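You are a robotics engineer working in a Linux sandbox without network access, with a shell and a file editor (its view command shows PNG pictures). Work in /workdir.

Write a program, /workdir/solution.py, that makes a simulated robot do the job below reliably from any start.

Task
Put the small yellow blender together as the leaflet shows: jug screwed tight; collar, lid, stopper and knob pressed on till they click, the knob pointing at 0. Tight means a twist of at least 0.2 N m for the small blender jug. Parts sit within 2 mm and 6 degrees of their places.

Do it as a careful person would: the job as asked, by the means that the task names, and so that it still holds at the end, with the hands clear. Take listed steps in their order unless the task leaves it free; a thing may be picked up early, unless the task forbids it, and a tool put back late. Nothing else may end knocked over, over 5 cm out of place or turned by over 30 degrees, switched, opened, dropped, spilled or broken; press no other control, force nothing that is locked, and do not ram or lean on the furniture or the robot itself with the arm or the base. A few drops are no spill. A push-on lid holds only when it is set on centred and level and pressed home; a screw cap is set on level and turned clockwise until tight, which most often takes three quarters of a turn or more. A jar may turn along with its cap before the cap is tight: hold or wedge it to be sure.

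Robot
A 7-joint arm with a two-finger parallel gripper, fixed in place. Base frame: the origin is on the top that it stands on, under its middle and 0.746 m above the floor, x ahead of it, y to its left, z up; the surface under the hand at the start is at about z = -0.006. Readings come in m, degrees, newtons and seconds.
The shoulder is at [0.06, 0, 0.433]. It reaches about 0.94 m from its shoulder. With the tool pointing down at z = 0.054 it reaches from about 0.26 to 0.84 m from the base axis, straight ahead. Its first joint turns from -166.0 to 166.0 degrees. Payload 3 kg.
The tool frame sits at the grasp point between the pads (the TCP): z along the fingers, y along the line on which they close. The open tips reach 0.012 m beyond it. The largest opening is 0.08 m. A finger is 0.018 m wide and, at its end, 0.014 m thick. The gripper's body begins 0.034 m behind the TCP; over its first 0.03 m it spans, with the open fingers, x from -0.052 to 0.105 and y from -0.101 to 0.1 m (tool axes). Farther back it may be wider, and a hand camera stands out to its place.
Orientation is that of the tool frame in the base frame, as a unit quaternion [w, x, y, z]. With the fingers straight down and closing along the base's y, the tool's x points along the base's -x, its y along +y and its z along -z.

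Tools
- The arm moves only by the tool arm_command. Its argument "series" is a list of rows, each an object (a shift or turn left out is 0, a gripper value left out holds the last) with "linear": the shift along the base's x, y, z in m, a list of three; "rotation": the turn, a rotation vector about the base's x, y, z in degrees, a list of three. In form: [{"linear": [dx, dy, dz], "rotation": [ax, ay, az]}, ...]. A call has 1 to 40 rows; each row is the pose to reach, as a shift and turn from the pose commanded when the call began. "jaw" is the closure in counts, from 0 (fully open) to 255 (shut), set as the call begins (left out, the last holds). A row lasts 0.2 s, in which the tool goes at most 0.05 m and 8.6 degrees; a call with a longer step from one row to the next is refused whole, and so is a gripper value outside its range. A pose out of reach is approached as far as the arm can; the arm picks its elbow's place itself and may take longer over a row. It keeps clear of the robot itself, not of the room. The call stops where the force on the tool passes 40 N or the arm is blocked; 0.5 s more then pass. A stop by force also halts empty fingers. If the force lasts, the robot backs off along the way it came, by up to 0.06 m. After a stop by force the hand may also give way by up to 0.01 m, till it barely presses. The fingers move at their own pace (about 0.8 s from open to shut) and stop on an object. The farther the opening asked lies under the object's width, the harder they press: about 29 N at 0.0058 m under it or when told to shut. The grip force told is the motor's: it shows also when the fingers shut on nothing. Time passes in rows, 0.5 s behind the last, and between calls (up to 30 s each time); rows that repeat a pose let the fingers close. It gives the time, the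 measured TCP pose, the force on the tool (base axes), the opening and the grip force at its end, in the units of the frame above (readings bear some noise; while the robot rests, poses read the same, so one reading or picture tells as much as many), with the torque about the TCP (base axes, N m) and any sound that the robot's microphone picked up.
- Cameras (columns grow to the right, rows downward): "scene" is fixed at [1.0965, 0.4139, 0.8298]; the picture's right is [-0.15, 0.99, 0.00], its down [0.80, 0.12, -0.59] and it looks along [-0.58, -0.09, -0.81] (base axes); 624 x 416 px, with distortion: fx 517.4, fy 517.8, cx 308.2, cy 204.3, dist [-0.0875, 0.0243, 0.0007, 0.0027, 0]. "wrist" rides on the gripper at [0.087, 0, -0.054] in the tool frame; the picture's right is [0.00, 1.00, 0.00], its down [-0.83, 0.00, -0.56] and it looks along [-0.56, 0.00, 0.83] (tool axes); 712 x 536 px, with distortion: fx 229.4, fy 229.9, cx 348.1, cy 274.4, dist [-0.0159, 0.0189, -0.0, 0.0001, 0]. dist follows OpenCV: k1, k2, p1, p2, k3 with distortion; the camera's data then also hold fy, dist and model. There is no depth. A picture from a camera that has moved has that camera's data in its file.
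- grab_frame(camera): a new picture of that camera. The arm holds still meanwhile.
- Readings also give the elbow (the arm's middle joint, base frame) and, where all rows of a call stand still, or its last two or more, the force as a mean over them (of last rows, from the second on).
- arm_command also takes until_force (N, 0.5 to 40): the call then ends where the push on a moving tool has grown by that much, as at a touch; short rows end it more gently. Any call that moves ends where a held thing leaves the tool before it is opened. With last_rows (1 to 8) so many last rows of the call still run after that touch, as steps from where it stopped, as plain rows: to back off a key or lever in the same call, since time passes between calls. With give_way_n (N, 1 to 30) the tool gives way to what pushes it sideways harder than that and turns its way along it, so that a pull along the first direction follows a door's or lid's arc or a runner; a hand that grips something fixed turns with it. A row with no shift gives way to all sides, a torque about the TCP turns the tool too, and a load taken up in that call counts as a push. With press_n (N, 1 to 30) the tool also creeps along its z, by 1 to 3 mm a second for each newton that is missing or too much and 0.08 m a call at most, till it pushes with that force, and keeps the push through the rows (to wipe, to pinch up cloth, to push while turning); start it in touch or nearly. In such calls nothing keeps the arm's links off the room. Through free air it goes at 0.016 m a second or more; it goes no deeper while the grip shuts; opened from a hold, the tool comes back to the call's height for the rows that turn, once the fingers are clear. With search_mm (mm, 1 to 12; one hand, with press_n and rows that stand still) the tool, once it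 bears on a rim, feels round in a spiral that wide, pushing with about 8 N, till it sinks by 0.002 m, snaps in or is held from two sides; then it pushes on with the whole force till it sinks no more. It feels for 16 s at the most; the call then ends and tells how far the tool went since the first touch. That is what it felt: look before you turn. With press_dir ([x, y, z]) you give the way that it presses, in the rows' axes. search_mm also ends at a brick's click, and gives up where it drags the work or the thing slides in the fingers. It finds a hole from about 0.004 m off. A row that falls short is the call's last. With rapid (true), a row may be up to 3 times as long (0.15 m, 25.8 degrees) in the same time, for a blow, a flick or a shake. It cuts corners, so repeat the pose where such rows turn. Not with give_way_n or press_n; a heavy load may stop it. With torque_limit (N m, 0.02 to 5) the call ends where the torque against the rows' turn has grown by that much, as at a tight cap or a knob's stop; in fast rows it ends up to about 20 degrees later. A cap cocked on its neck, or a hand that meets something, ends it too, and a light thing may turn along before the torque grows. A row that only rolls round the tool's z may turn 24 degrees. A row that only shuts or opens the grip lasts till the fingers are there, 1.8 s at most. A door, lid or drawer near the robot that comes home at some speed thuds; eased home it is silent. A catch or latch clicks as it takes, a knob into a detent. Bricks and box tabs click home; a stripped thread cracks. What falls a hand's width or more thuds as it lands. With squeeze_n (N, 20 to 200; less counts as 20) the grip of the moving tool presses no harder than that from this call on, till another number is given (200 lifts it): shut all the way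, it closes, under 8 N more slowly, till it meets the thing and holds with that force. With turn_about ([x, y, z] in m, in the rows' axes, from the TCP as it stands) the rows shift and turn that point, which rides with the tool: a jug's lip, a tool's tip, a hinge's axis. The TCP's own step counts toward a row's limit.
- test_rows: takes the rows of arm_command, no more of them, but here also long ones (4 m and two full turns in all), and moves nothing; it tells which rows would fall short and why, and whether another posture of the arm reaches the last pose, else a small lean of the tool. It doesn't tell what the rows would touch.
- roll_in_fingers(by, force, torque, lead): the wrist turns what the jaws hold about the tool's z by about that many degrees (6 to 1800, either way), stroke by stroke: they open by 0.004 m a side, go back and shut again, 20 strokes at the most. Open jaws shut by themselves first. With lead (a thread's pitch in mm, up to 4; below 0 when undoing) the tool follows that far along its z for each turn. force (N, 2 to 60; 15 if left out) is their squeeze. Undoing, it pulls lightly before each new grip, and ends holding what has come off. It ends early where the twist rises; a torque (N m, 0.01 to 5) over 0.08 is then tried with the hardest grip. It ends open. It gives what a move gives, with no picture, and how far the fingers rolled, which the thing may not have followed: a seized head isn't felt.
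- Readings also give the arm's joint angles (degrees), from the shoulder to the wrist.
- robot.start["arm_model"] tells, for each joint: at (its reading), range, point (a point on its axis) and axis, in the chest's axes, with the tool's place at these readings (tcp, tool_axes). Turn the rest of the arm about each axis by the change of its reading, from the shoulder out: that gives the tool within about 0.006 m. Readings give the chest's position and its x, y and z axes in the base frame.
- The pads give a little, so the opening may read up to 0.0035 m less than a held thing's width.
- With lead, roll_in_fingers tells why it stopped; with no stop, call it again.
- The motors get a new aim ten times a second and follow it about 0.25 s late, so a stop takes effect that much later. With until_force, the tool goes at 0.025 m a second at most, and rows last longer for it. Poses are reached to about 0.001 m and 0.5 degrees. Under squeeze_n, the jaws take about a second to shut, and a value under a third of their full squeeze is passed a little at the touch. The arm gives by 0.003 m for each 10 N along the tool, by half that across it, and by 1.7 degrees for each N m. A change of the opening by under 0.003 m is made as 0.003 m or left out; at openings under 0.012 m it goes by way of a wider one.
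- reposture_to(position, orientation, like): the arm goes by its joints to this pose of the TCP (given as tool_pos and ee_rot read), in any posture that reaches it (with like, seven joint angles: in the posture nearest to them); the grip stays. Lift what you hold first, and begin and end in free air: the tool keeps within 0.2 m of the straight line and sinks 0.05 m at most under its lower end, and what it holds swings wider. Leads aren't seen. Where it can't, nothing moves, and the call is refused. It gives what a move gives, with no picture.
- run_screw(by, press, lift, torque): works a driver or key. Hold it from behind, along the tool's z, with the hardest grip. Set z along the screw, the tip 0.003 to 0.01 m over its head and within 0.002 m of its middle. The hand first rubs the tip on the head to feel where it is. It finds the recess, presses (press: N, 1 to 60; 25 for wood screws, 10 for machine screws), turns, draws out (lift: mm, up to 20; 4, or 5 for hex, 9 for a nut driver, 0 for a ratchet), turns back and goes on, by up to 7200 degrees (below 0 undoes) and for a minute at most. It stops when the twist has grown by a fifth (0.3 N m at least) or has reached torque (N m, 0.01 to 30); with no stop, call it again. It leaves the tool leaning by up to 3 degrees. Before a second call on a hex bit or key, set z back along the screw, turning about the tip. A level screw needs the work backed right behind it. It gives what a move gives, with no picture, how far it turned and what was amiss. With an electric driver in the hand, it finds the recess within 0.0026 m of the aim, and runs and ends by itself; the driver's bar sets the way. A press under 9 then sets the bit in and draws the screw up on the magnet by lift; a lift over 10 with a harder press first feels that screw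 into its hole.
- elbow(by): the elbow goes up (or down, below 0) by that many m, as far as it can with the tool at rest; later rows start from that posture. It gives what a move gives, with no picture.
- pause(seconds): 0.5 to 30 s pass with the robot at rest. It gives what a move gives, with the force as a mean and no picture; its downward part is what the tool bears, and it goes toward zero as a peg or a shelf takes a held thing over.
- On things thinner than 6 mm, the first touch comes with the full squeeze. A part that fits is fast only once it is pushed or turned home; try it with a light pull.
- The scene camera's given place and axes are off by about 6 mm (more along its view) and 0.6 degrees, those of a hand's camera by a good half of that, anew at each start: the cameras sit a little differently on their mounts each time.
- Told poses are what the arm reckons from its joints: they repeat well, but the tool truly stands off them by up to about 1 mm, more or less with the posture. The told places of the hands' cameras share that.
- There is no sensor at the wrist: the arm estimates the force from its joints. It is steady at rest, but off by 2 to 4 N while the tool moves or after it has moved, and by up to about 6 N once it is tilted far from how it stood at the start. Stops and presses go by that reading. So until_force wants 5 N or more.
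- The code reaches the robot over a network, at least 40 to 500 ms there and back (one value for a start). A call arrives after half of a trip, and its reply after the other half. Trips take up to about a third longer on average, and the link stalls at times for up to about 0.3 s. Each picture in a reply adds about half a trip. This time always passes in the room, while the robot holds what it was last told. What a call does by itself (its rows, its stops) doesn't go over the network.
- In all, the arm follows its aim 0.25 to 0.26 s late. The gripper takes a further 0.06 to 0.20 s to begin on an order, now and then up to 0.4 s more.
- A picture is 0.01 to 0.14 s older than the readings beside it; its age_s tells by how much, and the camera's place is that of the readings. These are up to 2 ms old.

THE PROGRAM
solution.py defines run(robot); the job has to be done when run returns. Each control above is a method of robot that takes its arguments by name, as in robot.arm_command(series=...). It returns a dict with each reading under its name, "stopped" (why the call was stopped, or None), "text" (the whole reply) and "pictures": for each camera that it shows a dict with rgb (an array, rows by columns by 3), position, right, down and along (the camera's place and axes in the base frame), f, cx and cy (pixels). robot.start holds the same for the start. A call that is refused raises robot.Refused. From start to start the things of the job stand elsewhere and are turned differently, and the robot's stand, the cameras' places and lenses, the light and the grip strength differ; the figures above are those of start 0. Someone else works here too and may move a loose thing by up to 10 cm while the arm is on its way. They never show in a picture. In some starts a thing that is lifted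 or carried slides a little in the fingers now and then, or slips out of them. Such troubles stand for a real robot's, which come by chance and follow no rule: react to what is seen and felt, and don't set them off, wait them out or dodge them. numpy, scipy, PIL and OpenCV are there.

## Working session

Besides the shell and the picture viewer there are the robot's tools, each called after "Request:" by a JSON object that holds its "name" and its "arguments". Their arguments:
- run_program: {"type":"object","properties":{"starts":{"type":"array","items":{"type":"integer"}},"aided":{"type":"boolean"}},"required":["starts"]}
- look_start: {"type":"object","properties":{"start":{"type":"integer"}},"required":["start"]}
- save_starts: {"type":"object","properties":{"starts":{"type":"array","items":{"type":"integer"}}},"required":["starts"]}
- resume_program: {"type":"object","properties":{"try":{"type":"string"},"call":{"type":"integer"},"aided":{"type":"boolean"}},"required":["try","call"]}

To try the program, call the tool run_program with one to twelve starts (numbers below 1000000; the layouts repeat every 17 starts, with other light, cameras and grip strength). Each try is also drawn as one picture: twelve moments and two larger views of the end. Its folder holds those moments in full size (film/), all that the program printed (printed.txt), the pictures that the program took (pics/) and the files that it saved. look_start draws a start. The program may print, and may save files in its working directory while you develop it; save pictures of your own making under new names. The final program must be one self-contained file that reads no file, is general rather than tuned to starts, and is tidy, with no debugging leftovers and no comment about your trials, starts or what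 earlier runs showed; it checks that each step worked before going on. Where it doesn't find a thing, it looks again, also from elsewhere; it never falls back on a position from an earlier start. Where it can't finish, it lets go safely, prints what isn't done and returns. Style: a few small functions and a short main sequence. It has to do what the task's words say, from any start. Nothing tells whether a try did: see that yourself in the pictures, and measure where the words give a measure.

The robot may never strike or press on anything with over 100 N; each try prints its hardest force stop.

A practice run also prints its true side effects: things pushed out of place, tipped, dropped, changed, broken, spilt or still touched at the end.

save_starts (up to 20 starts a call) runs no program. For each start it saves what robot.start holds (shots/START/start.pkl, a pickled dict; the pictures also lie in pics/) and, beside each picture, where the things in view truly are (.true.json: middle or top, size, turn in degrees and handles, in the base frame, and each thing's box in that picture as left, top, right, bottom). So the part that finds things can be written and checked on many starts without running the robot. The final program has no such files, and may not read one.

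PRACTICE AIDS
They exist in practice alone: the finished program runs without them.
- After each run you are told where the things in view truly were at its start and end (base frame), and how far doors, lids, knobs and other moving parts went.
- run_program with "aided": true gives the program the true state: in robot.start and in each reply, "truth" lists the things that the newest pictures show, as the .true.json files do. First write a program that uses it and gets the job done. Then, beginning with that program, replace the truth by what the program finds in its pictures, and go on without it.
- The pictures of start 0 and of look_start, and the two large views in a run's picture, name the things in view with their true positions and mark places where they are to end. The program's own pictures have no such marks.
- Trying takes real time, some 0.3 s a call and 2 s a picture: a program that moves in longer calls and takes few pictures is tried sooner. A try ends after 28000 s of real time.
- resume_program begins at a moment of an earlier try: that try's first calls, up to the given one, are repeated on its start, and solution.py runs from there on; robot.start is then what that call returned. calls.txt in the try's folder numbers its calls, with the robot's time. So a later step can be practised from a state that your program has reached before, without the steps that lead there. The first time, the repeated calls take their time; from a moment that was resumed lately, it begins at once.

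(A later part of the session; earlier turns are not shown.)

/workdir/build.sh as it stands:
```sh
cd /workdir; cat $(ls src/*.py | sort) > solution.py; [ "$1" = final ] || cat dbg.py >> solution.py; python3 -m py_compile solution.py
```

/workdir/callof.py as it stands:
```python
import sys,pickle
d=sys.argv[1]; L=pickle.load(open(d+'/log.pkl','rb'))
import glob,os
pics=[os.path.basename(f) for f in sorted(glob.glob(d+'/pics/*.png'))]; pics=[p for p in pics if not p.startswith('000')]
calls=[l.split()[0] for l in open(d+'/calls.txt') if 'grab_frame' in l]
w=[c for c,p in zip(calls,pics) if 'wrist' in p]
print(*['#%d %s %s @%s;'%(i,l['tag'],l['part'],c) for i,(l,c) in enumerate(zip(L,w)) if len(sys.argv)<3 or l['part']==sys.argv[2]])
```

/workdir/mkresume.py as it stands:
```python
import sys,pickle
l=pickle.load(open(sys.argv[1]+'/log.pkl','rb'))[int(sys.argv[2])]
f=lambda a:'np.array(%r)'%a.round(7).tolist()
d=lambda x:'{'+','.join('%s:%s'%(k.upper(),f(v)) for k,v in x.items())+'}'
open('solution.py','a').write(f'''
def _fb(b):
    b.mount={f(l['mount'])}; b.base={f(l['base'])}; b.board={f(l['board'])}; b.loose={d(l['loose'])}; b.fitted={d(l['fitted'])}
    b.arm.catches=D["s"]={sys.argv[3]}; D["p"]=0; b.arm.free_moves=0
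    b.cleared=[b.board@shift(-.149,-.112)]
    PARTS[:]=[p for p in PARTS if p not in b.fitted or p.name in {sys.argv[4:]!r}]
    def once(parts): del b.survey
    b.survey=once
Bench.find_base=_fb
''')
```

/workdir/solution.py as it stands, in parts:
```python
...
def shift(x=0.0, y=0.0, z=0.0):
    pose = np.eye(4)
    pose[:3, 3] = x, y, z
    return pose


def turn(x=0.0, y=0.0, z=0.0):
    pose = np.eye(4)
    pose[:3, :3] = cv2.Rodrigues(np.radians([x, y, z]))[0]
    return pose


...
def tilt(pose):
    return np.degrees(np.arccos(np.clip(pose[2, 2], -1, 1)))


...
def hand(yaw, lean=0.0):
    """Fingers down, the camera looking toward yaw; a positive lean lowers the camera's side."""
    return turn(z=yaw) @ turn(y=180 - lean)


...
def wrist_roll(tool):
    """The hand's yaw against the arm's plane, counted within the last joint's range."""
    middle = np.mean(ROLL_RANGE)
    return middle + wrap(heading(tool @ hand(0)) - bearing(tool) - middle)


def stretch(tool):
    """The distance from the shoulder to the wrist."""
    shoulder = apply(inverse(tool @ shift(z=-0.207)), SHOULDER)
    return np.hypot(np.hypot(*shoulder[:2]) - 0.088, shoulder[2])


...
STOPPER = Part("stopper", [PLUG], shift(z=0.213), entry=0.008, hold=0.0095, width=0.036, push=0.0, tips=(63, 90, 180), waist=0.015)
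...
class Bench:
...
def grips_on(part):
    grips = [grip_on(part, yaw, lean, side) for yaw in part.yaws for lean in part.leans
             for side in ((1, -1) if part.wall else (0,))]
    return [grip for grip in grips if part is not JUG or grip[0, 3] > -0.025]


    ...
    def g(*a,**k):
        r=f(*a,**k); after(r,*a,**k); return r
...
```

```bash
cd /workdir && cat src/c_vision.py src/d_shapes.py
```

```text
# ---------------------------------------------------------------- outlines in pictures

@dataclass
class Figure:
    """Convex bodies that make one silhouette, and those that may hide it. A shape is a list of figures."""
    bodies: list
    behind: list = ()


def lathe(*profile, around=np.arange(0, 360, 7.5)):
    """Corner points of a convex round body, from pairs of radius and height in mm."""
    x, y = np.cos(np.radians(around)), np.sin(np.radians(around))
    return MM * np.vstack([np.c_[r * x, r * y, 0 * x + h] for r, h in profile])


def hoop(profile, start, end, pieces):
    ends = np.linspace(start, end, pieces + 1)
    return [lathe(*profile, around=np.linspace(a, b, 3)) for a, b in zip(ends, ends[1:])]


def tube(radius, *stations):
    ball = lathe(*[(radius * np.cos(a), radius * np.sin(a)) for a in np.linspace(-1.4, 1.4, 7)], around=range(0, 360, 30))
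    return [np.vstack([ball + MM * a, ball + MM * b]) for a, b in zip(np.array(stations), np.array(stations[1:]))]


def block(xs, ys, zs):
    return MM * np.array([(x, y, z) for x in xs for y in ys for z in zs], float)


def fingers(opening):
    gap = opening / MM / 2
    pad = block((-10, 10), (gap - 1, gap + 15), (-9, 12.5))
    shank = np.vstack([block((-10, 10), (gap + 4, gap + 16), [-7]), block((-12, 12), (gap, gap + 28), [-36])])
    return [body * [1, side, 1] for body in (pad, shank) for side in (-1, 1)]


def twist(six):
    return shift(*six[:3]) @ turn(*six[3:])


def sample(image, pixels):
    grid = np.clip(pixels, -9, 9999).astype(np.float32)
    return cv2.remap(image, grid[..., 0], grid[..., 1], cv2.INTER_LINEAR)


class Hull:
    """The convex hull of points in a plane, such as the image of a convex body."""

    def __init__(self, pixels):
        self.order = cv2.convexHull(pixels.astype(np.float32), returnPoints=False).ravel()
        corners = pixels[self.order]
        sides = np.roll(corners, -1, 0) - corners
        self.lengths = np.linalg.norm(sides, axis=1) + 1e-9
        self.normals = sides[:, ::-1] * [1, -1] / self.lengths[:, None]
        self.levels = (corners * self.normals).sum(1)

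    def distance(self, points):
        """Roughly how far points lie outside; below 0 within."""
        return (points @ self.normals.T - self.levels).max(-1) + (0 if len(self.order) > 2 else np.inf)

    def walk(self, body, spacing, least):
        """Evenly spread points of the body along its image's border, with the normals there."""
        way = np.r_[0, np.cumsum(self.lengths)]
        count = int(np.clip(way[-1] / spacing, least, 150))
        at = np.interp((np.arange(count) + 0.5) / count * way[-1], way, np.arange(len(way)))
        side, share = at.astype(int), at[:, None] % 1
        return body[self.order[side]] * (1 - share) + body[np.roll(self.order, -1)[side]] * share, self.normals[side]


class View:
    """One picture with its camera, and the bodies that hide parts of it."""

    def __init__(self, picture, mount=np.eye(4), hiding=(), lowest=np.inf):
        self.lens = picture
        self.told = shift(*picture["position"])
        self.told[:3, :3] = np.transpose([picture["right"], picture["down"], picture["along"]])
        self.frame = self.told @ mount
        self.hiding = [Hull(self.project(body)) for body in hiding]
        self.rgb = cv2.GaussianBlur(picture["rgb"].astype(np.float32), (0, 0), 0.7)
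        self.limit = [self.rgb.shape[1] - 5, min(self.rgb.shape[0] - 5, picture["cy"] + lowest * picture["f"])]
        self.tones = self.rgb @ np.float32([[0.33, 0.33, 0.33], [-1, 0, 1], [-0.4, 0.8, -0.4]]).T

    @cached_property
    def grain(self):
        """Per pixel the doubled angle of its edge as a vector, of length 1 for a clear edge."""
        gx, gy = (cv2.Sobel(self.tones, -1, *order, scale=0.125) for order in ((1, 0), (0, 1)))
        xx, yy, xy = (gx * gx).sum(2), (gy * gy).sum(2), (gx * gy).sum(2)
        power = xx + yy
        level = power + cv2.GaussianBlur(power, (0, 0), 3) + (1.0 + 0.015 * self.tones[..., 0]) ** 2
        return cv2.GaussianBlur(1.5 * np.dstack([xx - yy, 2 * xy]) / level[..., None], (0, 0), 0.8)

    @cached_property
    def colours(self):
        red, green, blue = np.log(self.rgb + 8).transpose(2, 0, 1)
        masks = dict(blue=blue - red > 0.15, red=red - green > 0.6,
                     yellow=(green - blue > 0.6) & (red - green < 0.6))
        masks["plain"] = ~np.any(list(masks.values()), 0)
        return {name: mask.astype(np.float32) for name, mask in masks.items()}

    def project(self, points):
        local = (points - self.frame[:3, 3]) @ self.frame[:3, :3]
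        depth = np.maximum(local[..., 2], 0.005)
        x, y = np.clip(local[..., 0] / depth, -2, 2), np.clip(local[..., 1] / depth, -2, 2)
        k1, k2, p1, p2, k3 = self.lens.get("dist", np.zeros(5))
        rr = x * x + y * y
        gain = 1 + rr * (k1 + rr * (k2 + rr * k3))
        u = x * gain + 2 * p1 * x * y + p2 * (rr + 2 * x * x)
        v = y * gain + 2 * p2 * x * y + p1 * (rr + 2 * y * y)
        return np.stack([self.lens["f"] * u + self.lens["cx"],
                         self.lens.get("fy", self.lens["f"]) * v + self.lens["cy"]], -1)

    def on_level(self, pixel, z):
        """The point at height z that shows at this pixel."""
        ray = self.frame[:3, :3] @ [pixel[0] - self.lens["cx"], pixel[1] - self.lens["cy"], self.lens["f"]]
        rough = self.frame[:2, 3] + ray[:2] * (z - self.frame[2, 3]) / ray[2]
        return np.r_[least_squares(lambda xy: self.project(np.r_[xy, z]) - pixel, rough).x, z]

    def pitch(self, pose):
        """The length that a pixel spans at this place."""
        return apart(pose, self.frame) / self.lens["f"]

    def shows(self, pixels):
        shown = (pixels > 5).all(-1) & (pixels < self.limit).all(-1)
        for hull in self.hiding:
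            shown &= hull.distance(pixels) > 3
        return shown

    def outline(self, shape, pose, spacing=3.0):
        """Points on the visible outline, in the part's frame, with their normals in the picture."""
        found = []
        for figure in shape:
            hulls = [Hull(self.project(apply(pose, body))) for body in [*figure.bodies, *figure.behind]]
            least = max(8, 20 // len(figure.bodies))
            walks = [hull.walk(body, spacing, least) for hull, body in zip(hulls, figure.bodies)]
            owners = np.repeat(np.arange(len(walks)), [len(points) for points, _ in walks])
            points, normals = map(np.vstack, zip(*walks))
            pixels = self.project(apply(pose, points))
            shown = self.shows(pixels)
            for i, hull in enumerate(hulls):
                shown &= (owners == i) | (hull.distance(pixels) > 0.3)
            found.append((points[shown], normals[shown]))
        return tuple(map(np.vstack, zip(*found)))

    def edges(self, pixels, normals, reach):
        """For each point, how far along its normal the best edge lies and how clear it is (0 to 1)."""
        steps = np.arange(-reach - 2.5, reach + 2.6, 0.25)
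        lines = pixels[:, None] + steps[:, None] * normals[:, None]
        across = normals[:, None, ::-1] * [1, -1]
        tones = sum(sample(self.tones, lines + k * across) for k in (-1, 0, 1)) / 3
        slope = 4 * np.linalg.norm(gaussian_filter1d(tones, 2, axis=1, order=1), axis=2)
        before, here, after = slope[:, 9:-11], slope[:, 10:-10], slope[:, 11:-9]
        sharp = here - 0.5 * (slope[:, :-20] + slope[:, 20:])
        peaks = np.maximum(sharp, 0) * (here > before) * (here >= after)
        best = np.arange(len(pixels)), (peaks * np.exp(-(steps[10:-10] / reach) ** 2)).argmax(1)
        fine = 0.125 * (before - after)[best] / np.minimum((before - 2 * here + after)[best], -1e-6)
        clear = peaks[best] ** 2 / (peaks[best] ** 2 + (1.0 + 0.012 * tones[..., 0].mean(1)) ** 2)
        return steps[10:-10][best[1]] + np.clip(fine, -0.2, 0.2), clear

    def support(self, shape, pose, colour=None):
        """The share of the shape's outline that the picture bears out."""
        points, normals = self.outline(shape, pose)
        if len(points) < 10:
            return 0.0
        pixels = self.project(apply(pose, points))
        within = sample(self.colours[colour], (pixels - 2.5 * normals)[None])[0] if colour else 1
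        return (self.edges(pixels, normals, 1.25)[1] * within).mean()

    def match(self, shape, poses, colour=None):
        """The best of poses that lie near to each other, with its score; colour is that within the outline."""
        points, normals = self.outline(shape, poses[len(poses) // 2], 4.0)
        if len(points) < 10:
            return 0.0, poses[0]
        pixels = self.project(points @ poses[:, :3, :3].transpose(0, 2, 1) + poses[:, None, :3, 3])
        doubled = np.c_[normals[:, 0] ** 2 - normals[:, 1] ** 2, 2 * normals.prod(1)]
        scores = (sample(self.grain, pixels) * doubled).sum((1, 2)) / (len(points) + 5)
        if colour:
            scores *= 0.4 + 0.6 * sample(self.colours[colour], pixels - 2 * normals).mean(1)
        return scores.max(), poses[scores.argmax()]


def edge_gaps(view, shape, pose, reach):
    """Finds the outline's edges and gives a function that tells how far another pose misses them."""
    points, normals = view.outline(shape, pose)
    if not len(points):
        return lambda other: np.zeros(0)
    pixels = view.project(apply(pose, points))
    offsets, clear = view.edges(pixels, normals, reach)
    return lambda other: clear * (((view.project(apply(other, points)) - pixels) * normals).sum(1) - offsets)


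def solve(gaps, spread, scale):
    """The most likely parameters, each expected to lie within its spread."""
    def residuals(x):
        r = gaps(x * spread) / scale
        return np.r_[np.sign(r) * np.sqrt(np.log1p(r * r)), x]
    return least_squares(residuals, np.zeros(len(spread)), method="lm", xtol=1e-3, ftol=1e-4).x * spread


def refine(views, shape, pose, spread, pivot=None):
    """Moves the pose onto the pictures' edges, by shifts and turns about the pivot's axes."""
    pivot = shift(*pose[:3, 3]) if pivot is None else pivot
    for reach in (3.0, 2.0, 1.25):
        finders, local = [edge_gaps(view, shape, pose, reach) for view in views], inverse(pivot) @ pose
        six = solve(lambda x: np.concatenate([gaps(pivot @ twist(x) @ local) for gaps in finders]), spread, reach / 3)
        pose = pivot @ twist(six) @ local
    return pose


def slid(pose, span, step):
    """The pose at the places of a level grid round it."""
    ticks = np.arange(-round(span / step), round(span / step) + 1) * step
    poses = np.tile(pose, (len(ticks) ** 2, 1, 1))
    poses[:, :2, 3] += np.stack(np.meshgrid(ticks, ticks), -1).reshape(-1, 2)
    return poses


def best(scored):
    return max(scored, key=lambda entry: entry[0], default=(0.0, None))


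# ---------------------------------------------------------------- the blender

@dataclass(eq=False)
class Part:
    name: str
    shape: list
    seat: np.ndarray        # its pose on the motor base
    entry: float            # how far over the seat it begins to mate
    hold: float             # height of the fingertips on it
    width: float            # its thickness between the pads
    colour: str = "plain"
    cue: list = ()          # the figures that show its yaw
    period: float = 15.0    # turns by this angle fit the seat equally well
    wall: float = 0.0       # radius at which it is pinched; 0 grips it across
    rest: float = 0.0       # height of the stand that it is laid out on
    slack: float = 0.02     # how much wider than it the jaws open
    proud: float = 0.002    # how far over its seat it may still be when the hand feels it land
    winding: float = 0.0    # by how much it is turned clockwise after that
    push: float = None      # opening of the fingertips that press it home
    tips: tuple = ()        # tilts at which it may come to lie after a fall
    waist: float = 0.0      # height at which it is gripped then
    yaws: tuple = range(0, 360, 15)
    leans: tuple = (0, -8, 8, -15, 15, -22, 22, -30, 30, -40, 40)

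    @cached_property
    def bulk(self):
        return [np.vstack([body for figure in shape for body in figure.bodies])
                for shape in (self.shape, self.cue) if shape]

    def laid(self, place, tip, yaw):
        """Its pose with its middle over the place and its top tipped toward yaw."""
        pose = turn(z=yaw) @ turn(y=tip) @ turn(z=45) @ shift(z=-self.height / 2)
        return shift(*place[:3, 3]) @ raised(pose, -apply(pose, self.bulk[0])[:, 2].min())

    @property
    def height(self):
        return self.bulk[0][:, 2].max()

    @property
    def radius(self):
        return max(np.linalg.norm(body[:, :2], axis=1).max() for body in self.bulk)

    @property
    def approach(self):
        return self.height - self.hold + 0.03


HOUSING = np.vstack([block((-58, 58), (-58, 58), [0]), block((-48, 48), (-51, 51), [72])])
SOCKET = [piece for side in (0, 90, 180, 270)
          for piece in hoop([(38, 72), (38, 83), (31.8, 83), (30.4, 81.6), (30.4, 72)], side + 12.6, side + 77.4, 6)]
DIAL = block((-33.1, 33.1), (-111.9, -54), [41])
BASE = [Figure([*SOCKET, lathe((8.9, 72), (8.9, 73.7))]), Figure([DIAL], [HOUSING])]
BASE_BULK = [HOUSING, lathe((38, 83)), block((-41, 41), (-118, -50), [41])]
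LEAFLET_ZONE = [block((-320, 320), (115 + 25 * i, 450), [top]) for i, top in enumerate((55, 110, 165, 270))]

LUGGED = Figure([lathe((28, 0), (29.25, 1.3), (29.25, 29.8)),
                 block((-36.3, 36.3), (-5, 5), (2, 10)), block((-5, 5), (-36.3, 36.3), (2, 10))])
SPINDLE = Figure([lathe((24.6, 8.2), (24.6, 10.1)), lathe((5.7, 9), (5.7, 35), (4.7, 36))], [lathe((16.5, 14), (16.5, 22))])
RING = Figure(hoop([(24.2, 0.8), (24.8, 1.4), (24.8, 3.4), (24.2, 4), (19, 0.8), (19, 4)], 0, 360, 24))
BOWL = lathe((44.1, 115), (41.2, 52), (24.8, 17))
GLASS = [Figure([lathe((44.1, 115))]), Figure([lathe((40.3, 115))]), Figure([BOWL, lathe((24.8, 17), (24.8, 0))])]
HANDLE = Figure(tube(5.8, (-48, 0, 104), (-64, 0, 104), (-73, 0, 101), (-76, 0, 92), (-74, 0, 66), (-64, 0, 56)), [BOWL])
CAP = [Figure([lathe((45.5, 8.1), (45.5, 12.3)), lathe((21.7, 13), (21.7, 26))]), Figure([lathe((15.9, 25.6))])]
PLUG = Figure([lathe((18.6, 9), (18.6, 21), (16, 23.1)), lathe((13.1, 0), (14.2, 1.8), (14.2, 9))])
PLUG_FOOT = Figure([lathe((13.3, 0))])
DRUM = Figure([lathe((13.4, 0), (13.4, 16.2), (12.7, 16.9))])
POINTER = Figure([block((-1.5, 1.5), (1, 12.2), [17.8])])

COLLAR = Part("collar", [LUGGED, Figure([lathe((25.9, 29.8))])], shift(z=0.072), entry=0.011, hold=0.013, width=0.0585,
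              cue=[LUGGED], period=90, push=0.04, tips=(90, 180), waist=0.018, yaws=np.arange(7.5, 360, 15))
ROTOR = Part("rotor", [SPINDLE], shift(z=0.074), entry=0.028, hold=0.024, width=0.011, rest=0.001, proud=0.0005, tips=(127,), waist=0.009, leans=(0, -8, 8))
GASKET = Part("gasket", [RING], shift(z=0.084), entry=0.027, hold=0.0, width=0.0063, colour="red", wall=0.0217,
              rest=0.007, slack=0.01, proud=0.0265, leans=(0,))
JUG = Part("jug", GLASS, shift(z=0.088), entry=0.023, hold=0.091, width=0.004, colour=None, cue=[HANDLE], period=360,
           wall=0.04, proud=0.006, winding=542, tips=(65, 71, 87), yaws=range(15, 360, 30), leans=(0, -8, 8, -15, 15))
LID = Part("lid", CAP, shift(z=0.195), entry=0.008, hold=0.0145, width=0.0438, proud=0.0015, push=0.022, leans=(0, -8, 8, -15, 15))
STOPPER = Part("stopper", [PLUG], shift(z=0.213), entry=0.008, hold=0.0095, width=0.036, push=0.0, tips=(63, 90, 180), waist=0.015)
KNOB = Part("knob", [DRUM, POINTER], shift(0, -0.089, 0.041), entry=0.011, hold=0.004, width=0.0273,
            period=360, tips=(90, 180), waist=0.008)
PARTS = [COLLAR, ROTOR, GASKET, JUG, LID, STOPPER, KNOB]
```

```bash
cd /workdir && cat src/e_find.py src/f_bench.py; cat dbg.py
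```

```text
# ---------------------------------------------------------------- finding things

LEVEL = np.array([3 * MM, 3 * MM, 0, 0, 0, 3])
STANDING = np.array([3 * MM, 3 * MM, 0.1 * MM, 0, 0, 3])
HELD = np.array([0.03 * MM, MM, 0.08 * MM, 0, 0, 0.5])
SLID = np.array([MM, MM, MM, 1, 2, 1])
UPRIGHT = np.array([3 * MM, 3 * MM, 3 * MM, 0, 0, 3])
LYING = np.array([3 * MM, 3 * MM, 0.3 * MM, 1, 1, 3])


def patches(mask, least):
    count, labels, stats, _ = cv2.connectedComponentsWithStats(mask.astype(np.uint8))
    return [labels == i for i in range(1, count) if stats[i, cv2.CC_STAT_AREA] >= least]


def centre_of(mask):
    return np.argwhere(mask).mean(0)[::-1]


def spot_base(view, floor):
    """The motor base is the yellow patch with the most blue board round it."""
    yellow = patches(view.colours["yellow"], 200)
    if not yellow:
        return 0.0, None
    patch = max(yellow, key=lambda p: (cv2.dilate(p.astype(np.uint8), np.ones((13, 13))) * view.colours["blue"]).sum())
    middle = at_height(shift(*view.on_level(centre_of(patch), floor + 0.045)), floor)
    step = 1.2 * view.pitch(middle)
    return best(view.match(BASE, slid(middle @ turn(z=yaw) @ shift(y=0.012), 0.03, step)) for yaw in range(0, 360, 3))


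def calibrate(views, base):
    """Fits the hand camera's mount and the motor base's pose to views from several sides."""
    seen = [refine([view], BASE, view.match(BASE, slid(base, 0.02, 0.7 * MM))[1], UPRIGHT) for view in views]
    spread = np.array([0.01, 0.01, 0.01, 0, 0, 3, *[0.004] * 3, *[0.4] * 3])
    for reach, scale in ((2.0, 3.0), (2.0, 0.7), (1.25, 0.4)):
        finders = [edge_gaps(view, BASE, pose, reach) for view, pose in zip(views, seen)]
        mount = inverse(views[0].told) @ views[0].frame

        def gaps(x):
            for view in views:
                view.frame = view.told @ mount @ twist(x[6:])
            return np.concatenate([finder(base @ twist(x[:6])) for finder in finders])
        x = solve(gaps, spread, scale)
        gaps(x)
        base = base @ twist(x[:6])
        seen = [base] * len(views)
    return mount @ twist(x[6:]), base


def along_pointer(view, knob):
    """The knob's pose, turned so that its y axis runs along the bright bar on its top."""
    bars = np.array([apply(knob @ turn(z=yaw), block([0], range(4, 12), [17.8])) for yaw in range(360)])
    brightness = sample(view.tones, view.project(bars))[..., 0].mean(1)
    return knob @ turn(z=gaussian_filter1d(brightness, 6, mode="wrap").argmax())


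def pin_down(view, part, pose):
    if part is KNOB:
        pose = along_pointer(view, refine([view], [DRUM], pose, LEVEL))
    elif part.cue:
        pose = max((pose @ turn(z=yaw) for yaw in np.arange(0, part.period, 3)),
                   key=lambda turned: view.match(part.cue, slid(turned, MM, MM / 2), "plain")[0])
    pose = refine([view], part.shape, pose, LEVEL)
    return view.support(part.shape[:1], pose, part.colour), pose


def spot(view, part, places, free=lambda pose: True):
    """How well the part shows round any of the places, and its pose there."""
    tops = [(place, raised(place, part.height)) for place in places]
    rough = [view.match(part.shape[:1], slid(place, 0.02, 1.2 * view.pitch(top)), part.colour) for place, top in tops
             if view.shows(view.project(top[:3, 3])) and np.hypot(*(top - view.frame)[:2, 3]) < 0.26]
    likely = [pose for _, pose in sorted(rough, key=lambda entry: -entry[0]) if free(pose)]
    return best(pin_down(view, part, pose) for pose in likely[:3])


def spot_tipped(view, part, places, free):
    """The same for a part that lies on its side or its top."""
    outlined = replace(part, shape=part.shape[-1:]) if part is JUG else part
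    for step in (10 if part is JUG else 30, 5):
        poses = [part.laid(place, tip, yaw) for tip in part.tips for yaw in range(0, 360, step if tip < 180 else 360)
                 for place in places]
        score, pose = spot(view, outlined, poses, free)
        if not score:
            return score, pose
        places = [at_height(pose @ shift(z=part.height / 2), places[0][2, 3])]
    for _ in range(2 if tilt(pose) < 170 else 0):
        pose = refine([view], part.shape, pose, LYING)
    return view.support(outlined.shape[:1], pose, part.colour), pose


def lies_tipped(view, part, upright, tipped):
    """Decides between two fits, each a score and a pose. Knob and stopper have much the same outline either way up."""
    if tipped[0] < 0.5:
        return False
    if part is KNOB and upright[0] > SEEN:
        return view.support([POINTER], upright[1]) < 0.5
    if part is STOPPER and tilt(tipped[1]) > 170:
        return view.support([PLUG_FOOT], tipped[1]) > 0.55
    return tipped[0] > upright[0] + 0.15


def squashed(shape, grip, share):
    squash = grip @ np.diag([1, share, 1, 1]) @ inverse(grip)
    return [Figure([apply(squash, body) for body in figure.bodies]) for figure in shape]


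def pose_in_hand(view, part, tool, grip, opening):
    """The held part's pose: near to where it was gripped, unless another pose fits clearly better."""
    shape = squashed(part.shape, grip, opening / part.width) if part is LID else part.shape
    ticks = np.arange(-0.008, 0.008, 0.0006)
    slides = np.array([shift(x, y, z + 0.005) for x in ticks for y in (-MM, 0, MM) for z in ticks])
    rough = [view.match(shape, tool @ slides @ turn(roll, pitch) @ inverse(grip))
             for pitch in range(-16, 17, 2) for roll in ((-2, 0, 2) if part.wall else (0,))]

    def fitted(pose, spread):
        if part is COLLAR:
            pose = max((pose @ turn(z=yaw) for yaw in range(-15, 16)),
                       key=lambda turned: view.match(part.cue, turned[None])[0])
        pose = refine([view], shape, pose, spread, tool)
        return view.support(shape, pose), pose
    near = fitted(tool @ inverse(grip), HELD * [1, 1, 1, 0, 0, not part.wall])
    far = best(fitted(pose, SLID) for _, pose in sorted(rough, key=lambda entry: entry[0])[-3:])
    global DBG; DBG = shape, near, far
    return far[1] if part is JUG or far[0] > 1.35 * near[0] else near[1]


# ---------------------------------------------------------------- the workplace

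CAMERA = shift(0.087, 0, -0.054)
PALM = np.vstack([block(np.linspace(-34, 34, 4), np.linspace(-103, 103, 15), (-34, -100)),
                  block(np.linspace(-52, 108, 11), (-25, 0, 25), (-34, -100)),
                  lathe((55, -105), (55, -160), around=range(0, 360, 30))])
WRIST = np.vstack([block([x], np.linspace(-60, 130, 7), [z])
                   for x, z in ((47, -166), (88, -149), (129, -166), (190, -215))])
SEEN = 0.43


def hand_points(opening):
    return np.vstack([PALM, *fingers(opening)])


def with_wrist(tool, points):
    """Points of the hand in the base frame, and those of the wrist, which stands out toward the elbow."""
    elbow = (turn(z=bearing(tool))[:3, :3] @ [-0.65, 0, 0.76]) @ tool[:3, :3]
    return np.vstack([apply(tool, points), apply(tool @ turn(z=direction(elbow)), WRIST)])


class Obstacles:
    """Bodies as their plans with their top heights."""

    def __init__(self, bodies):
        self.plans = [(Hull(body[:, :2]), body[:, 2].max()) for body in bodies]

    def clearance(self, points):
        return min(np.maximum(plan.distance(points[:, :2]), points[:, 2] - top).min() for plan, top in self.plans)

    def lift_needed(self, points, margin):
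        return max((top + margin - points[plan.distance(points[:, :2]) < margin, 2]).max(initial=0)
                   for plan, top in self.plans)


class Bench:
    """What is known of the blender and its parts, and how to look at them and get about among them."""

    def __init__(self, robot):
        self.robot = robot
        self.arm = Arm(robot)
        self.mount = np.eye(4)
        self.board = None
        self.base = None
        self.loose = {}
        self.fitted = {}
        self.barred = []
        self.cleared = []
        self.wound = 0.0

    def under(self, pose):
        """The place under the pose, on the board or on the table beside it."""
        x, y, _ = apply(inverse(self.board), pose[:3, 3])
        return shift(*pose[:2, 3], self.board[2, 3] - (0 if abs(x) < 0.42 and -0.2 < y < 0.1 else 0.01))

    def bulk_on_board(self, but):
        things = [(self.board, LEAFLET_ZONE), (self.base, BASE_BULK)]
        things += [(pose, part.bulk) for part, pose in self.loose.items() if part is not but]
        return [apply(pose, body) for pose, bulk in things for body in bulk]

    def bulk_on_base(self):
        return [apply(seat, body) for part, seat in self.fitted.items() for body in part.bulk]

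    def obstacles(self, but=None):
        return Obstacles(self.bulk_on_board(but) + [apply(self.base, body) for body in self.bulk_on_base()])

    def look(self):
        picture = self.robot.grab_frame(camera="wrist")["pictures"]["wrist"]
        return View(picture, self.mount, [apply(self.arm.pose, body) for body in fingers(self.arm.opening)], 0.72)

    def fly(self, goal, part=None, grip=None):
        """Takes the hand, with the part that it may hold, to the goal over whatever is in the way."""
        points = hand_points(self.arm.opening)
        if part:
            points = np.vstack([points, *[apply(inverse(grip), body) for body in part.bulk]])
        start, obstacles = self.arm.aim, self.obstacles(but=part)
        low = min(start[2, 3], goal[2, 3])
        way = [at_height(pose, low) for pose in [start, *between(start, goal, 0.02)]]
        lifts = np.array([obstacles.lift_needed(with_wrist(pose, points), 0.018) for pose in way])
        lifts[[0, -1]] = np.maximum(lifts[[0, -1]], [start[2, 3] - low, goal[2, 3] - low])
        stations = np.arange(len(way))
        ramps = lifts - 0.025 * np.maximum(abs(stations[:, None] - stations) - 1, 0)
        self.arm.move(*[raised(pose, lift) for pose, lift in zip(way, ramps.max(1))], goal, step=0.02 if part else 0.035)

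    def look_down_on(self, pose, size, yaw, distance=0.15):
        """A picture from nearly above the place, with the hand's yaw as near to the given one as its reach allows."""
        obstacles, points = self.obstacles(), hand_points(0.08)
        options = [(off, lean) for off in range(-180, 180, 15) for lean in (0, -10, -20, 15)]
        for off, lean in sorted(options, key=lambda option: abs(option[0]) + 4 * abs(option[1])):
            eye = shift(*pose[:3, 3]) @ turn(z=yaw + off) @ shift(-0.7 * size - max(lean, 0) * distance / 50, 0, distance)
            tool = eye @ hand(0, lean) @ inverse(CAMERA)
            tool = raised(tool, obstacles.lift_needed(with_wrist(tool, points), 0.02))
            if in_reach(tool):
                break
        else:
            tool = drawn_in(shift(*pose[:3, 3]) @ shift(z=0.2) @ hand(bearing(pose)))
            tool = raised(tool, obstacles.lift_needed(with_wrist(tool, points), 0.02))
        self.fly(tool)
        return self.look()

    def find_base(self):
        """Spots the motor base with the scene camera, or from high up if the arm hides it, then measures it."""
        arm = self.arm
        arm.move(at_height(arm.aim, max(arm.aim[2, 3], 0.34)))
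        lookouts = [turn(z=yaw) @ shift(0.5, 0, 0.38) @ hand(0) for yaw in (0, 45, -45)]
        for lookout in [None, *lookouts]:
            if lookout is not None:
                arm.move(lookout)
            scene = View(self.robot.grab_frame(camera="scene")["pictures"]["scene"])
            score, base = best(spot_base(view, 0.0) for view in ([scene] if lookout is None else [scene, self.look()]))
            if score > 0.4 and self.measure_base(base):
                return
        raise GiveUp("the motor base is not to be seen")

    def measure_base(self, rough):
        overview = rough @ shift(0.05, -0.05, 0.25) @ hand(0)
        self.arm.move(at_height(overview, self.arm.aim[2, 3]), overview)
        views = [self.look()]
        score, self.base = spot_base(views[0], 0.004)
        if score < 0.4:
            return False
        self.board = self.base
        for yaw, lean, height, ahead in ((180, 0, 0.19, 0.09), (180, -25, 0.15, 0), (90, 20, 0.15, 0.03),
                                         (-80, 0, 0.15, 0.03), (0, 0, 0.16, 0.07)):
            self.fly(self.base @ turn(z=yaw) @ shift(ahead, 0, height) @ hand(0, lean))
            views.append(self.look())
        mount, base = calibrate(views, self.base)
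        if np.median([view.support(BASE, base) for view in views]) < 0.6:
            return False
        self.mount, self.base, self.board = mount, base, base
        return True

    def spot(self, view, part, places, thorough=True):
        """The part's score and pose: upright, unless a thorough search finds it clearly better lying tipped."""
        others = Obstacles(self.bulk_on_board(but=part))

        def free(pose):
            return others.clearance(pose[None, :3, 3]) > 0.008
        places = [self.under(place) for place in places]
        score, pose = spot(view, part, [raised(place, lift) for place in places for lift in {0, part.rest}], free)
        if thorough and part.tips:
            tipped = spot_tipped(view, part, places if score < 0.6 else [self.under(pose)], free)
            if lies_tipped(view, part, (score, pose), tipped):
                return tipped
        return score, pose

    def survey(self, parts):
        """Looks along the board, from new places until each of the parts has been seen."""
        places = [self.board @ shift(x, y) for x in np.arange(-0.42, 0.43, 0.04) for y in np.arange(-0.3, 0.11, 0.04)]
        scores = dict.fromkeys(parts, SEEN)
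        for part in parts:
            self.loose.pop(part, None)
        for stations in ([(0.13, -0.05, 0), (-0.23, -0.05, 0)], [(-0.03, -0.05, 0), (0, -0.12, 90), (0, 0.06, -90)],
                         [(0.33, -0.05, 180), (0.1, -0.05, 180), (-0.15, -0.05, 180)]):
            for x, y, yaw in stations:
                view = self.look_down_on(self.board @ shift(x, y), 0, heading(self.board) + yaw, 0.28)
                for part in parts:
                    score, pose = self.spot(view, part, places, thorough=len(parts) == 1)
                    if score > scores[part]:
                        scores[part], self.loose[part] = score, pose
            if all(part in self.loose for part in parts):
                return

    def locate(self, part, yaw):
        """Looks down on the part, following it if it has been moved, and returns that view or None."""
        for _ in range(6):
            if part not in self.loose:
                self.survey([part])
            if part not in self.loose:
                break
            last = self.loose[part]
            view = self.look_down_on(raised(last, part.height), part.radius, yaw)
            score, pose = self.spot(view, part, slid(last, 0.12, 0.04))
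            if score < SEEN:
                del self.loose[part]
                yaw += 100
                continue
            self.loose[part] = pose
            if apart(pose, last) < 0.012:
                return view
        return None

    def lost(self, part, pose):
        self.fitted.pop(part, None)
        self.loose[part] = self.under(pose)

    def centre_on(self, pose):
        self.base = shift(*(pose - self.base)[:2, 3]) @ self.base

    def track_base(self, view):
        """Follows the motor base, which may slide or turn a little as it is worked on."""
        shape = [Figure(figure.bodies, [*figure.behind, *self.bulk_on_base()]) for figure in BASE]
        _, base = best(view.match(shape, slid(self.base @ turn(z=yaw), 0.012, MM)) for yaw in range(-24, 25, 2))
        base = refine([view], shape, base, LEVEL)
        if view.support(shape, base) > 0.4:
            self.base = base




# ======== debug
import pickle, time as _time
np.set_printoptions(precision=2,suppress=True,linewidth=200)
_print=print
def print(*a):
    _print(*a,file=open('debug.txt','a'))
    if str(a[0]).startswith(('The ','Not ')): _print(str(a[0])[:75])
MID=dict(base=(0,-.029,.0415),collar=(0,0,.015),rotor=(0,0,.018),gasket=(0,0,.0018),jug=(-.0195,0,.0575),lid=(0,0,.013),stopper=(0,0,.0115),knob=(0,0,.0085))
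D=dict(T={},log=[],B=None)
def _six(d): return np.r_[d[:3,3]*1e3,turn_between(np.eye(4),d)]
def _true(n): t=D['T'][n]; return shift(*t['centre'])@turn(z=t['yaw'])@shift(*(-np.array(MID[n])))
def _wrap(owner,name,after):
    get=(lambda:getattr(owner,name)) if owner else (lambda:globals()[name]); f=get()
    def g(*a,**k):
        r=f(*a,**k); after(r,*a,**k); return r
    setattr(owner,name,g) if owner else globals().__setitem__(name,g)
def _init(r,b,robot):
    D['B']=b; grab=robot.grab_frame
    class R:
        def __getattr__(s,k): return getattr(robot,k)
        def grab_frame(s,camera):
            r=grab(camera=camera)
            for t in r.get('truth',[]): D['T'][t['name'].split()[-1]]=t
            if camera=='wrist':
                import sys; f=sys._getframe(); tags=[]; part=None
                while f: tags.append(f.f_code.co_name); part=part or f.f_locals.get('part'); f=f.f_back
                D['log'].append(dict(tag=[t for t in tags if t not in('g','grab_frame','look','look_down_on')][0],part=part and part.name,truth=dict(D['T']),tool=b.arm.pose,opening=b.arm.opening,mount=b.mount,base=b.base,board=b.board,loose={p.name:v for p,v in b.loose.items()},fitted={p.name:v for p,v in b.fitted.items()},grip=D.get('grip')))
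                pickle.dump(D['log'],open('log.pkl','wb'))
            return r
    b.robot=R()
_wrap(Bench,'__init__',_init)
def _h(): return 1e3*(D['B'].arm.pose[2,3]-D['B'].base[2,3])
def _t(): return '[%d #%d]'%(D['B'].arm.reading['time_s'],len(D['log'])-1)
def _picked(r,b,part):
    D['grip']=r[0]; u=b.arm.pose@hand(0); print(_t(),part.name.upper(),'yaw %d lean %d open %.4f F %.0f'%(wrap(heading(u)-heading(b.board)),tilt(u),b.arm.opening,b.arm.reading['grip_force']),'dz %.1f'%(1e3*(b.loose[part][2,3]-b.board[2,3]-part.rest)))
_wrap(None,'pick_up',_picked)
_wrap(None,'grip_as_seen',lambda r,b,part,grip:print('  in hand',((inverse(r)-inverse(grip))[:3,3]*1e3),turn_between(inverse(grip),inverse(r)),b.arm.opening,'%.2f %.2f'%(DBG[1][0],DBG[2][0]),*(['TRUE',((np.array(D['T'][part.name]['centre'])-apply(b.arm.pose@inverse(grip),MID[part.name]))@b.arm.pose[:3,:3]*1e3).round(1),D['T'][part.name]['tilt']] if part.name in D['T'] else [])))
_wrap(Arm,'feel',lambda r,a,goal,*x,**k:r and print('  touch h %.1f short %.1f'%(_h(),1e3*(a.pose-goal)[2,3]),(a.pose-goal)[:2,3]*1e3))
_wrap(Arm,'press',lambda r,a,f,*x,**k:print('  press',f,k or '','h %.1f'%_h(),(a.force@turn(z=bearing(a.pose))[:3,:3]).round(1),(a.reading['stopped'] or '')[18:60]))
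def _cmd(r,a,rows,**k):
    h=str(a.reading.get('heard')); D['s']=D.get('s',0)+h.count('snap'); D['p']=D.get('p',0)+h.count('pop')
    if "40 N" in (r or "") or "blocked" in (r or ""): print("    HARD",r[:120],a.reading["time_s"])
    if a.reading.get('heard'): print('    heard',a.reading['heard'],'t',a.reading['time_s'],'rows',len(rows),[x for x in k if x not in('press_dir','turn_about')])
_wrap(Arm,'command',_cmd)
_wrap(None,'jug_on_base',lambda r,b:print('  jug on base',_six(inverse(b.base@JUG.seat)@r)[[0,1,2,5]],'base',_six(inverse(b.board)@b.base)[[0,1,5]]))
_wrap(None,'spread_in_jug',lambda r,b,j:(D.update(tw=[]),print('  rim',b.arm.opening,b.arm.reading['ft_force'],round(wrist_roll(b.arm.pose)))))
_wrap(Arm,'travel',lambda r,a,*x,**k:D.setdefault('tw',[]).append(a.reading['torque'][2]))
_wrap(None,'turn_jug',lambda r,b:print('   stroke',round(b.wound),np.array(D['tw']),b.arm.force))
def _ins(r,view,part,places,free=None):
    import sys
    if sys._getframe(2).f_code.co_name not in('check_seated','find_on_base','settle_gasket','<genexpr>'): return
    b=D['B']
    if r[1] is None: return print('  inspect none')
    print('  inspect %.2f'%r[0],_six(inverse(b.base@part.seat)@r[1])[[0,1,5]],'base',_six(inverse(b.board)@b.base)[[0,1,5]])
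_wrap(None,'spot',_ins)
_wrap(Bench,'spot',lambda r,b,v,part,pl,thorough=True:thorough and r[1] is not None and print('  spot',_t(),part.name,'%.2f'%r[0],(inverse(b.board)@r[1])[:3,3]*1e3,round(tilt(r[1]))))
def _end(r,arm):
    b=D['B']; b.robot.grab_frame(camera='wrist'); b.robot.grab_frame(camera='scene'); _print('catches',D['s']-D['p'],'pops',D['p'])
_wrap(None,'withdraw',_end)
_wrap(Arm,'feel',lambda r,a,goal,*x,**k:r and apart(a.pose,goal)>.009 and print('   far touch',a.reading['stopped'][:150],a.force,a.reading['joint angles'] if 'joint angles' in a.reading else ''))
```

```bash
cd /workdir && bash build.sh; python3 mkresume.py runs/064_start123 22 1 gasket; tail -12 solution.py | cut -c1-150; ls runs | tail -8; sed -n 1,200p runs/069*/debug.txt | cut -c1-220 | tail -40
```

```text
    b=D['B']; b.robot.grab_frame(camera='wrist'); b.robot.grab_frame(camera='scene'); _print('catches',D['s']-D['p'],'pops',D['p'])
_wrap(None,'withdraw',_end)
_wrap(Arm,'feel',lambda r,a,goal,*x,**k:r and apart(a.pose,goal)>.009 and print('   far touch',a.reading['stopped'][:150],a.force,a.reading['joint ang

def _fb(b):
    b.mount=np.array([[0.999961, 0.0040988, 0.0078269, -0.0038509], [-0.0040993, 0.9999916, 4.26e-05, 0.0015819], [-0.0078267, -7.47e-05, 0.9999694, 0
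    b.arm.catches=D["s"]=1; D["p"]=0; b.arm.free_moves=0
    b.cleared=[b.board@shift(-.149,-.112)]
    PARTS[:]=[p for p in PARTS if p not in b.fitted or p.name in ['gasket']]
    def once(parts): del b.survey
    b.survey=once
Bench.find_base=_fb
064_start121
064_start122
064_start123
065_start123
066_start123
067_start123
068_start123
069_start123
  inspect 0.34 [ 5.34 -1.42  5.05] base [0.23 0.43 0.04]
  touch h 114.3 short 12.0 [0.39 0.3 ]
   far touch stopped in row 26: the force on the tool changed by as much as was asked; the commanded pose now lies on the row's line, as far along as the tool got [-3.   1.3  2.4] [73.5, 33.6, -26.4, 130.2, 37.2, 23.1, -
  inspect 0.52 [-0.67 -1.44  0.31] base [ 0.12  0.19 -0.  ]
  touch h 109.5 short 7.2 [0.7  0.64]
  inspect 0.47 [-0.07  0.09 -0.59] base [ 0.04  0.25 -0.04]
  inspect 0.44 [ 1.32  0.23 -0.3 ] base [0.06 0.39 0.07]
  touch h 108.0 short 5.7 [0.08 0.44]
  inspect 0.46 [0.67 0.08 0.96] base [ 0.07 -0.04  0.02]
  inspect 0.42 [-0.27  0.34 -1.13] base [0.21 0.01 0.03]
  touch h 107.9 short 5.6 [0.42 0.12]
  inspect 0.39 [ 1.64  1.73 -1.55] base [ 0.17  0.27 -0.05]
  touch h 107.7 short 5.4 [-0.18 -0.35]
  inspect 0.45 [ 0.31 -1.1   0.71] base [0.02 0.1  0.04]
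  touch h 107.6 short 5.3 [0.12 0.38]
  inspect 0.46 [0.85 0.28 0.29] base [0.14 0.08 0.04]
  spot [321 #9] jug 0.90 [190.15   4.51   0.  ] 0
[339 #10] JUG yaw 4 lean 2 open 0.0042 F 28 dz 0.2
  in hand [ 0.15  0.42 -0.12] [-0.15  0.14  0.34] 0.0042 0.81 0.80
    heard pop t 357.3 rows 15 ['until_force']
  touch h 198.5 short 6.3 [-0.12 -0.37]
  jug on base [   0.     -0.      7.43 -176.6 ] base [ 0.05 -0.11 -0.33]
  rim 0.0508 [-0.4, 1.1, 5.9] 199
   stroke 306 [ 0.04  0.05  0.04  0.1   0.04 -0.02  0.13  0.18] [-0.9  2.5 -1.3]
  jug on base [   0.     -0.      3.95 -123.11] base [-0.56 -0.07 -0.37]
  rim 0.0514 [-0.2, 1.2, 3.3] 199
   stroke 544 [0.5  0.52 0.53 0.5  0.58 0.64 0.63 0.67 0.58 0.68 0.65 0.62 1.03] [-1.9  1.6  5. ]
  jug on base [ 0.    0.    1.32 -0.03] base [-0.52  0.16 -1.54]
  inspect 0.89 [-0.53  4.23  0.02] base [-0.06 -3.55 -1.89]
```

Request:
{"name": "resume_program", "arguments": {"try": "064_start123", "call": 90}}

```text
start 123: the program ran to its end; ended at 567 s after 156 calls; force stops 0; side effects: none; picture: runs/070_start123/film.png
truly, at the start (base frame, m): yellow motor base middle [0.46, 0.324, 0.05], turned 42.0 degrees; steel rotor middle [0.33, 0.095, 0.028], turned 42.0 degrees; rubber gasket middle [0.286, 0.218, 0.017], turned 42.0 degrees; screw collar middle [0.404, 0.163, 0.024], turned 54.0 degrees; small blender jug middle [0.567, 0.459, 0.066], turned 62.0 degrees; small jug lid middle [0.69, 0.547, 0.022], turned 42.0 degrees; white stopper middle [0.709, 0.422, 0.02], turned 42.0 degrees; speed knob middle [0.635, 0.354, 0.017], turned 92.0 degrees; small blender leaflet middle [0.178, 0.491, 0.131], turned 25.0 degrees
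truly, at the end (base frame, m): yellow motor base middle [0.457, 0.323, 0.05], turned 38.0 degrees; steel rotor middle [0.438, 0.346, 0.101], turned 35.0 degrees; rubber gasket middle [0.44, 0.345, 0.095], turned -110.0 degrees; screw collar middle [0.439, 0.345, 0.096], turned 36.0 degrees; small blender jug middle [0.424, 0.331, 0.154], turned 44.0 degrees; small jug lid middle [0.439, 0.345, 0.217], turned 38.0 degrees; white stopper middle [0.773, 0.477, 0.02], turned 44.0 degrees; speed knob middle [0.635, 0.354, 0.017], turned 92.0 degrees; blue drying board middle [0.474, 0.308, 0.008], turned 42.0 degrees
The stopper: it has been moved
Not done: collar, rotor, stopper, knob (the stopper cannot be reached)
catches 2 pops 1
```

```bash
cd /workdir && cut -c1-200 runs/070*/debug.txt | tail -42; python3 callof.py runs/070_start123 stopper; cat > t.py <<'E'
from solution import *
p=shift(.773,.477,.009)@turn(z=44)
print=__builtins__.print if hasattr(__builtins__,'print') else __builtins__['print']
s=sorted((stretch(p@g),round(tilt(g@hand(0))),round(wrist_roll(p@g))) for g in grips_on(STOPPER))
print(s[:8])
E
python3 t.py
```

```text
  touch h 109.3 short 7.0 [0.84 0.57]
  inspect 0.44 [-0.21  0.08  0.1 ] base [ 0.02  0.18 -0.04]
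  inspect 0.41 [ 1.12 -0.29 -0.76] base [0.2  0.39 0.02]
  touch h 108.0 short 5.7 [0.78 0.14]
  inspect 0.46 [0.63 0.16 0.31] base [0.11 0.02 0.05]
  touch h 106.1 short 3.8 [0.19 0.18]
  inspect 0.44 [-0.48  0.69 -0.31] base [0.02 0.18 0.03]
  inspect 0.43 [ 0.94  1.56 -0.3 ] base [ 0.22  0.27 -0.06]
  touch h 107.8 short 5.5 [0.49 0.02]
  inspect 0.44 [-0.04 -1.12  0.02] base [-0.    0.18  0.04]
  inspect 0.43 [0.84 0.28 0.28] base [-0.06  0.22  0.03]
  spot [321 #9] jug 0.89 [189.96   4.74   0.  ] 0
[339 #10] JUG yaw 5 lean 2 open 0.0038 F 28 dz 0.2
  in hand [-0.58  0.1   0.05] [-0.21 -0.11  0.24] 0.0038 0.81 0.81
  touch h 196.9 short 5.3 [-0.2  -0.42]
  jug on base [   0.     -0.      6.21 -176.67] base [-0.19 -0.23 -0.17]
  rim 0.0506 [-1.5, 2.9, 5.6] 199
   stroke 305 [0.49] [-3.2 -1.1  4.8]
  jug on base [  -0.      0.      2.87 -124.12] base [-0.16 -0.45 -0.35]
  rim 0.0514 [-1.8, 2.8, 5.5] 199
    heard pop t 432.1 rows 23 ['torque_limit']
   stroke 541 [0.06 0.14 0.12 0.14 0.41 0.42 0.54 0.57 0.57 0.63 0.6  0.61 0.44 0.6  0.73] [-1.2 -0.3 -1.6]
    heard snap t 449.1 rows 2 ['jaw']
  jug on base [0.   0.   0.31 6.21] base [-0.8   1.15 -4.35]
  inspect 0.90 [-0.28 -0.1   6.17] base [-0.69  1.28 -4.19]
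  spot [465 #16] lid 0.67 [320.03 -20.93   0.  ] 0
  spot [486 #18] lid 0.90 [255.5  -18.58   0.  ] 0
[495 #19] LID yaw 1 lean 0 open 0.0344 F 5 dz 0.5
  in hand [-0.13 -0.02  0.22] [ 0.   -0.    0.37] 0.0344 0.81 0.79
  touch h 224.1 short 5.5 [ 0.1  -0.14]
  touch h 234.5 short 5.1 [0.92 0.9 ]
  press 7  h 234.4 [-0.2  1.4  7.9] 
  press 11  h 234.3 [-0.8  1.4 10.7] 
  press 15  h 234.2 [ 0.3  0.9 15.2] 
    heard snap t 527.9 rows 5 ['press_n']
  press 20  h 233.2 [ 0.1  0.7 20.2] 
  inspect 0.99 [-0.87  3.7  -0.02] base [-0.37 -2.56 -4.43]
  spot [538 #22] stopper 0.96 [ 249.74 -125.67    0.  ] 0
The stopper: it has been moved
  spot [547 #24] stopper 0.98 [ 334.85 -128.43    0.  ] 0
  spot [553 #25] stopper 0.99 [ 334.42 -128.61    0.  ] 0
Not done: collar, rotor, stopper, knob (the stopper cannot be reached)
#22 locate stopper @83; #23 pick_up stopper @90; #24 locate stopper @92; #25 locate stopper @98; #26 _end stopper @104;
[(np.float64(0.7168569541372821), 40, -5), (np.float64(0.7168569541372822), 40, 175), (np.float64(0.7171441033464115), 40, 190), (np.float64(0.7171441033464117), 40, 10), (np.float64(0.7186663960988372), 40, 160), (np.float64(0.7186663960988373), 40, -20), (np.float64(0.7204490743809155), 40, 25), (np.float64(0.7204490743809158), 40, 205)]
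```

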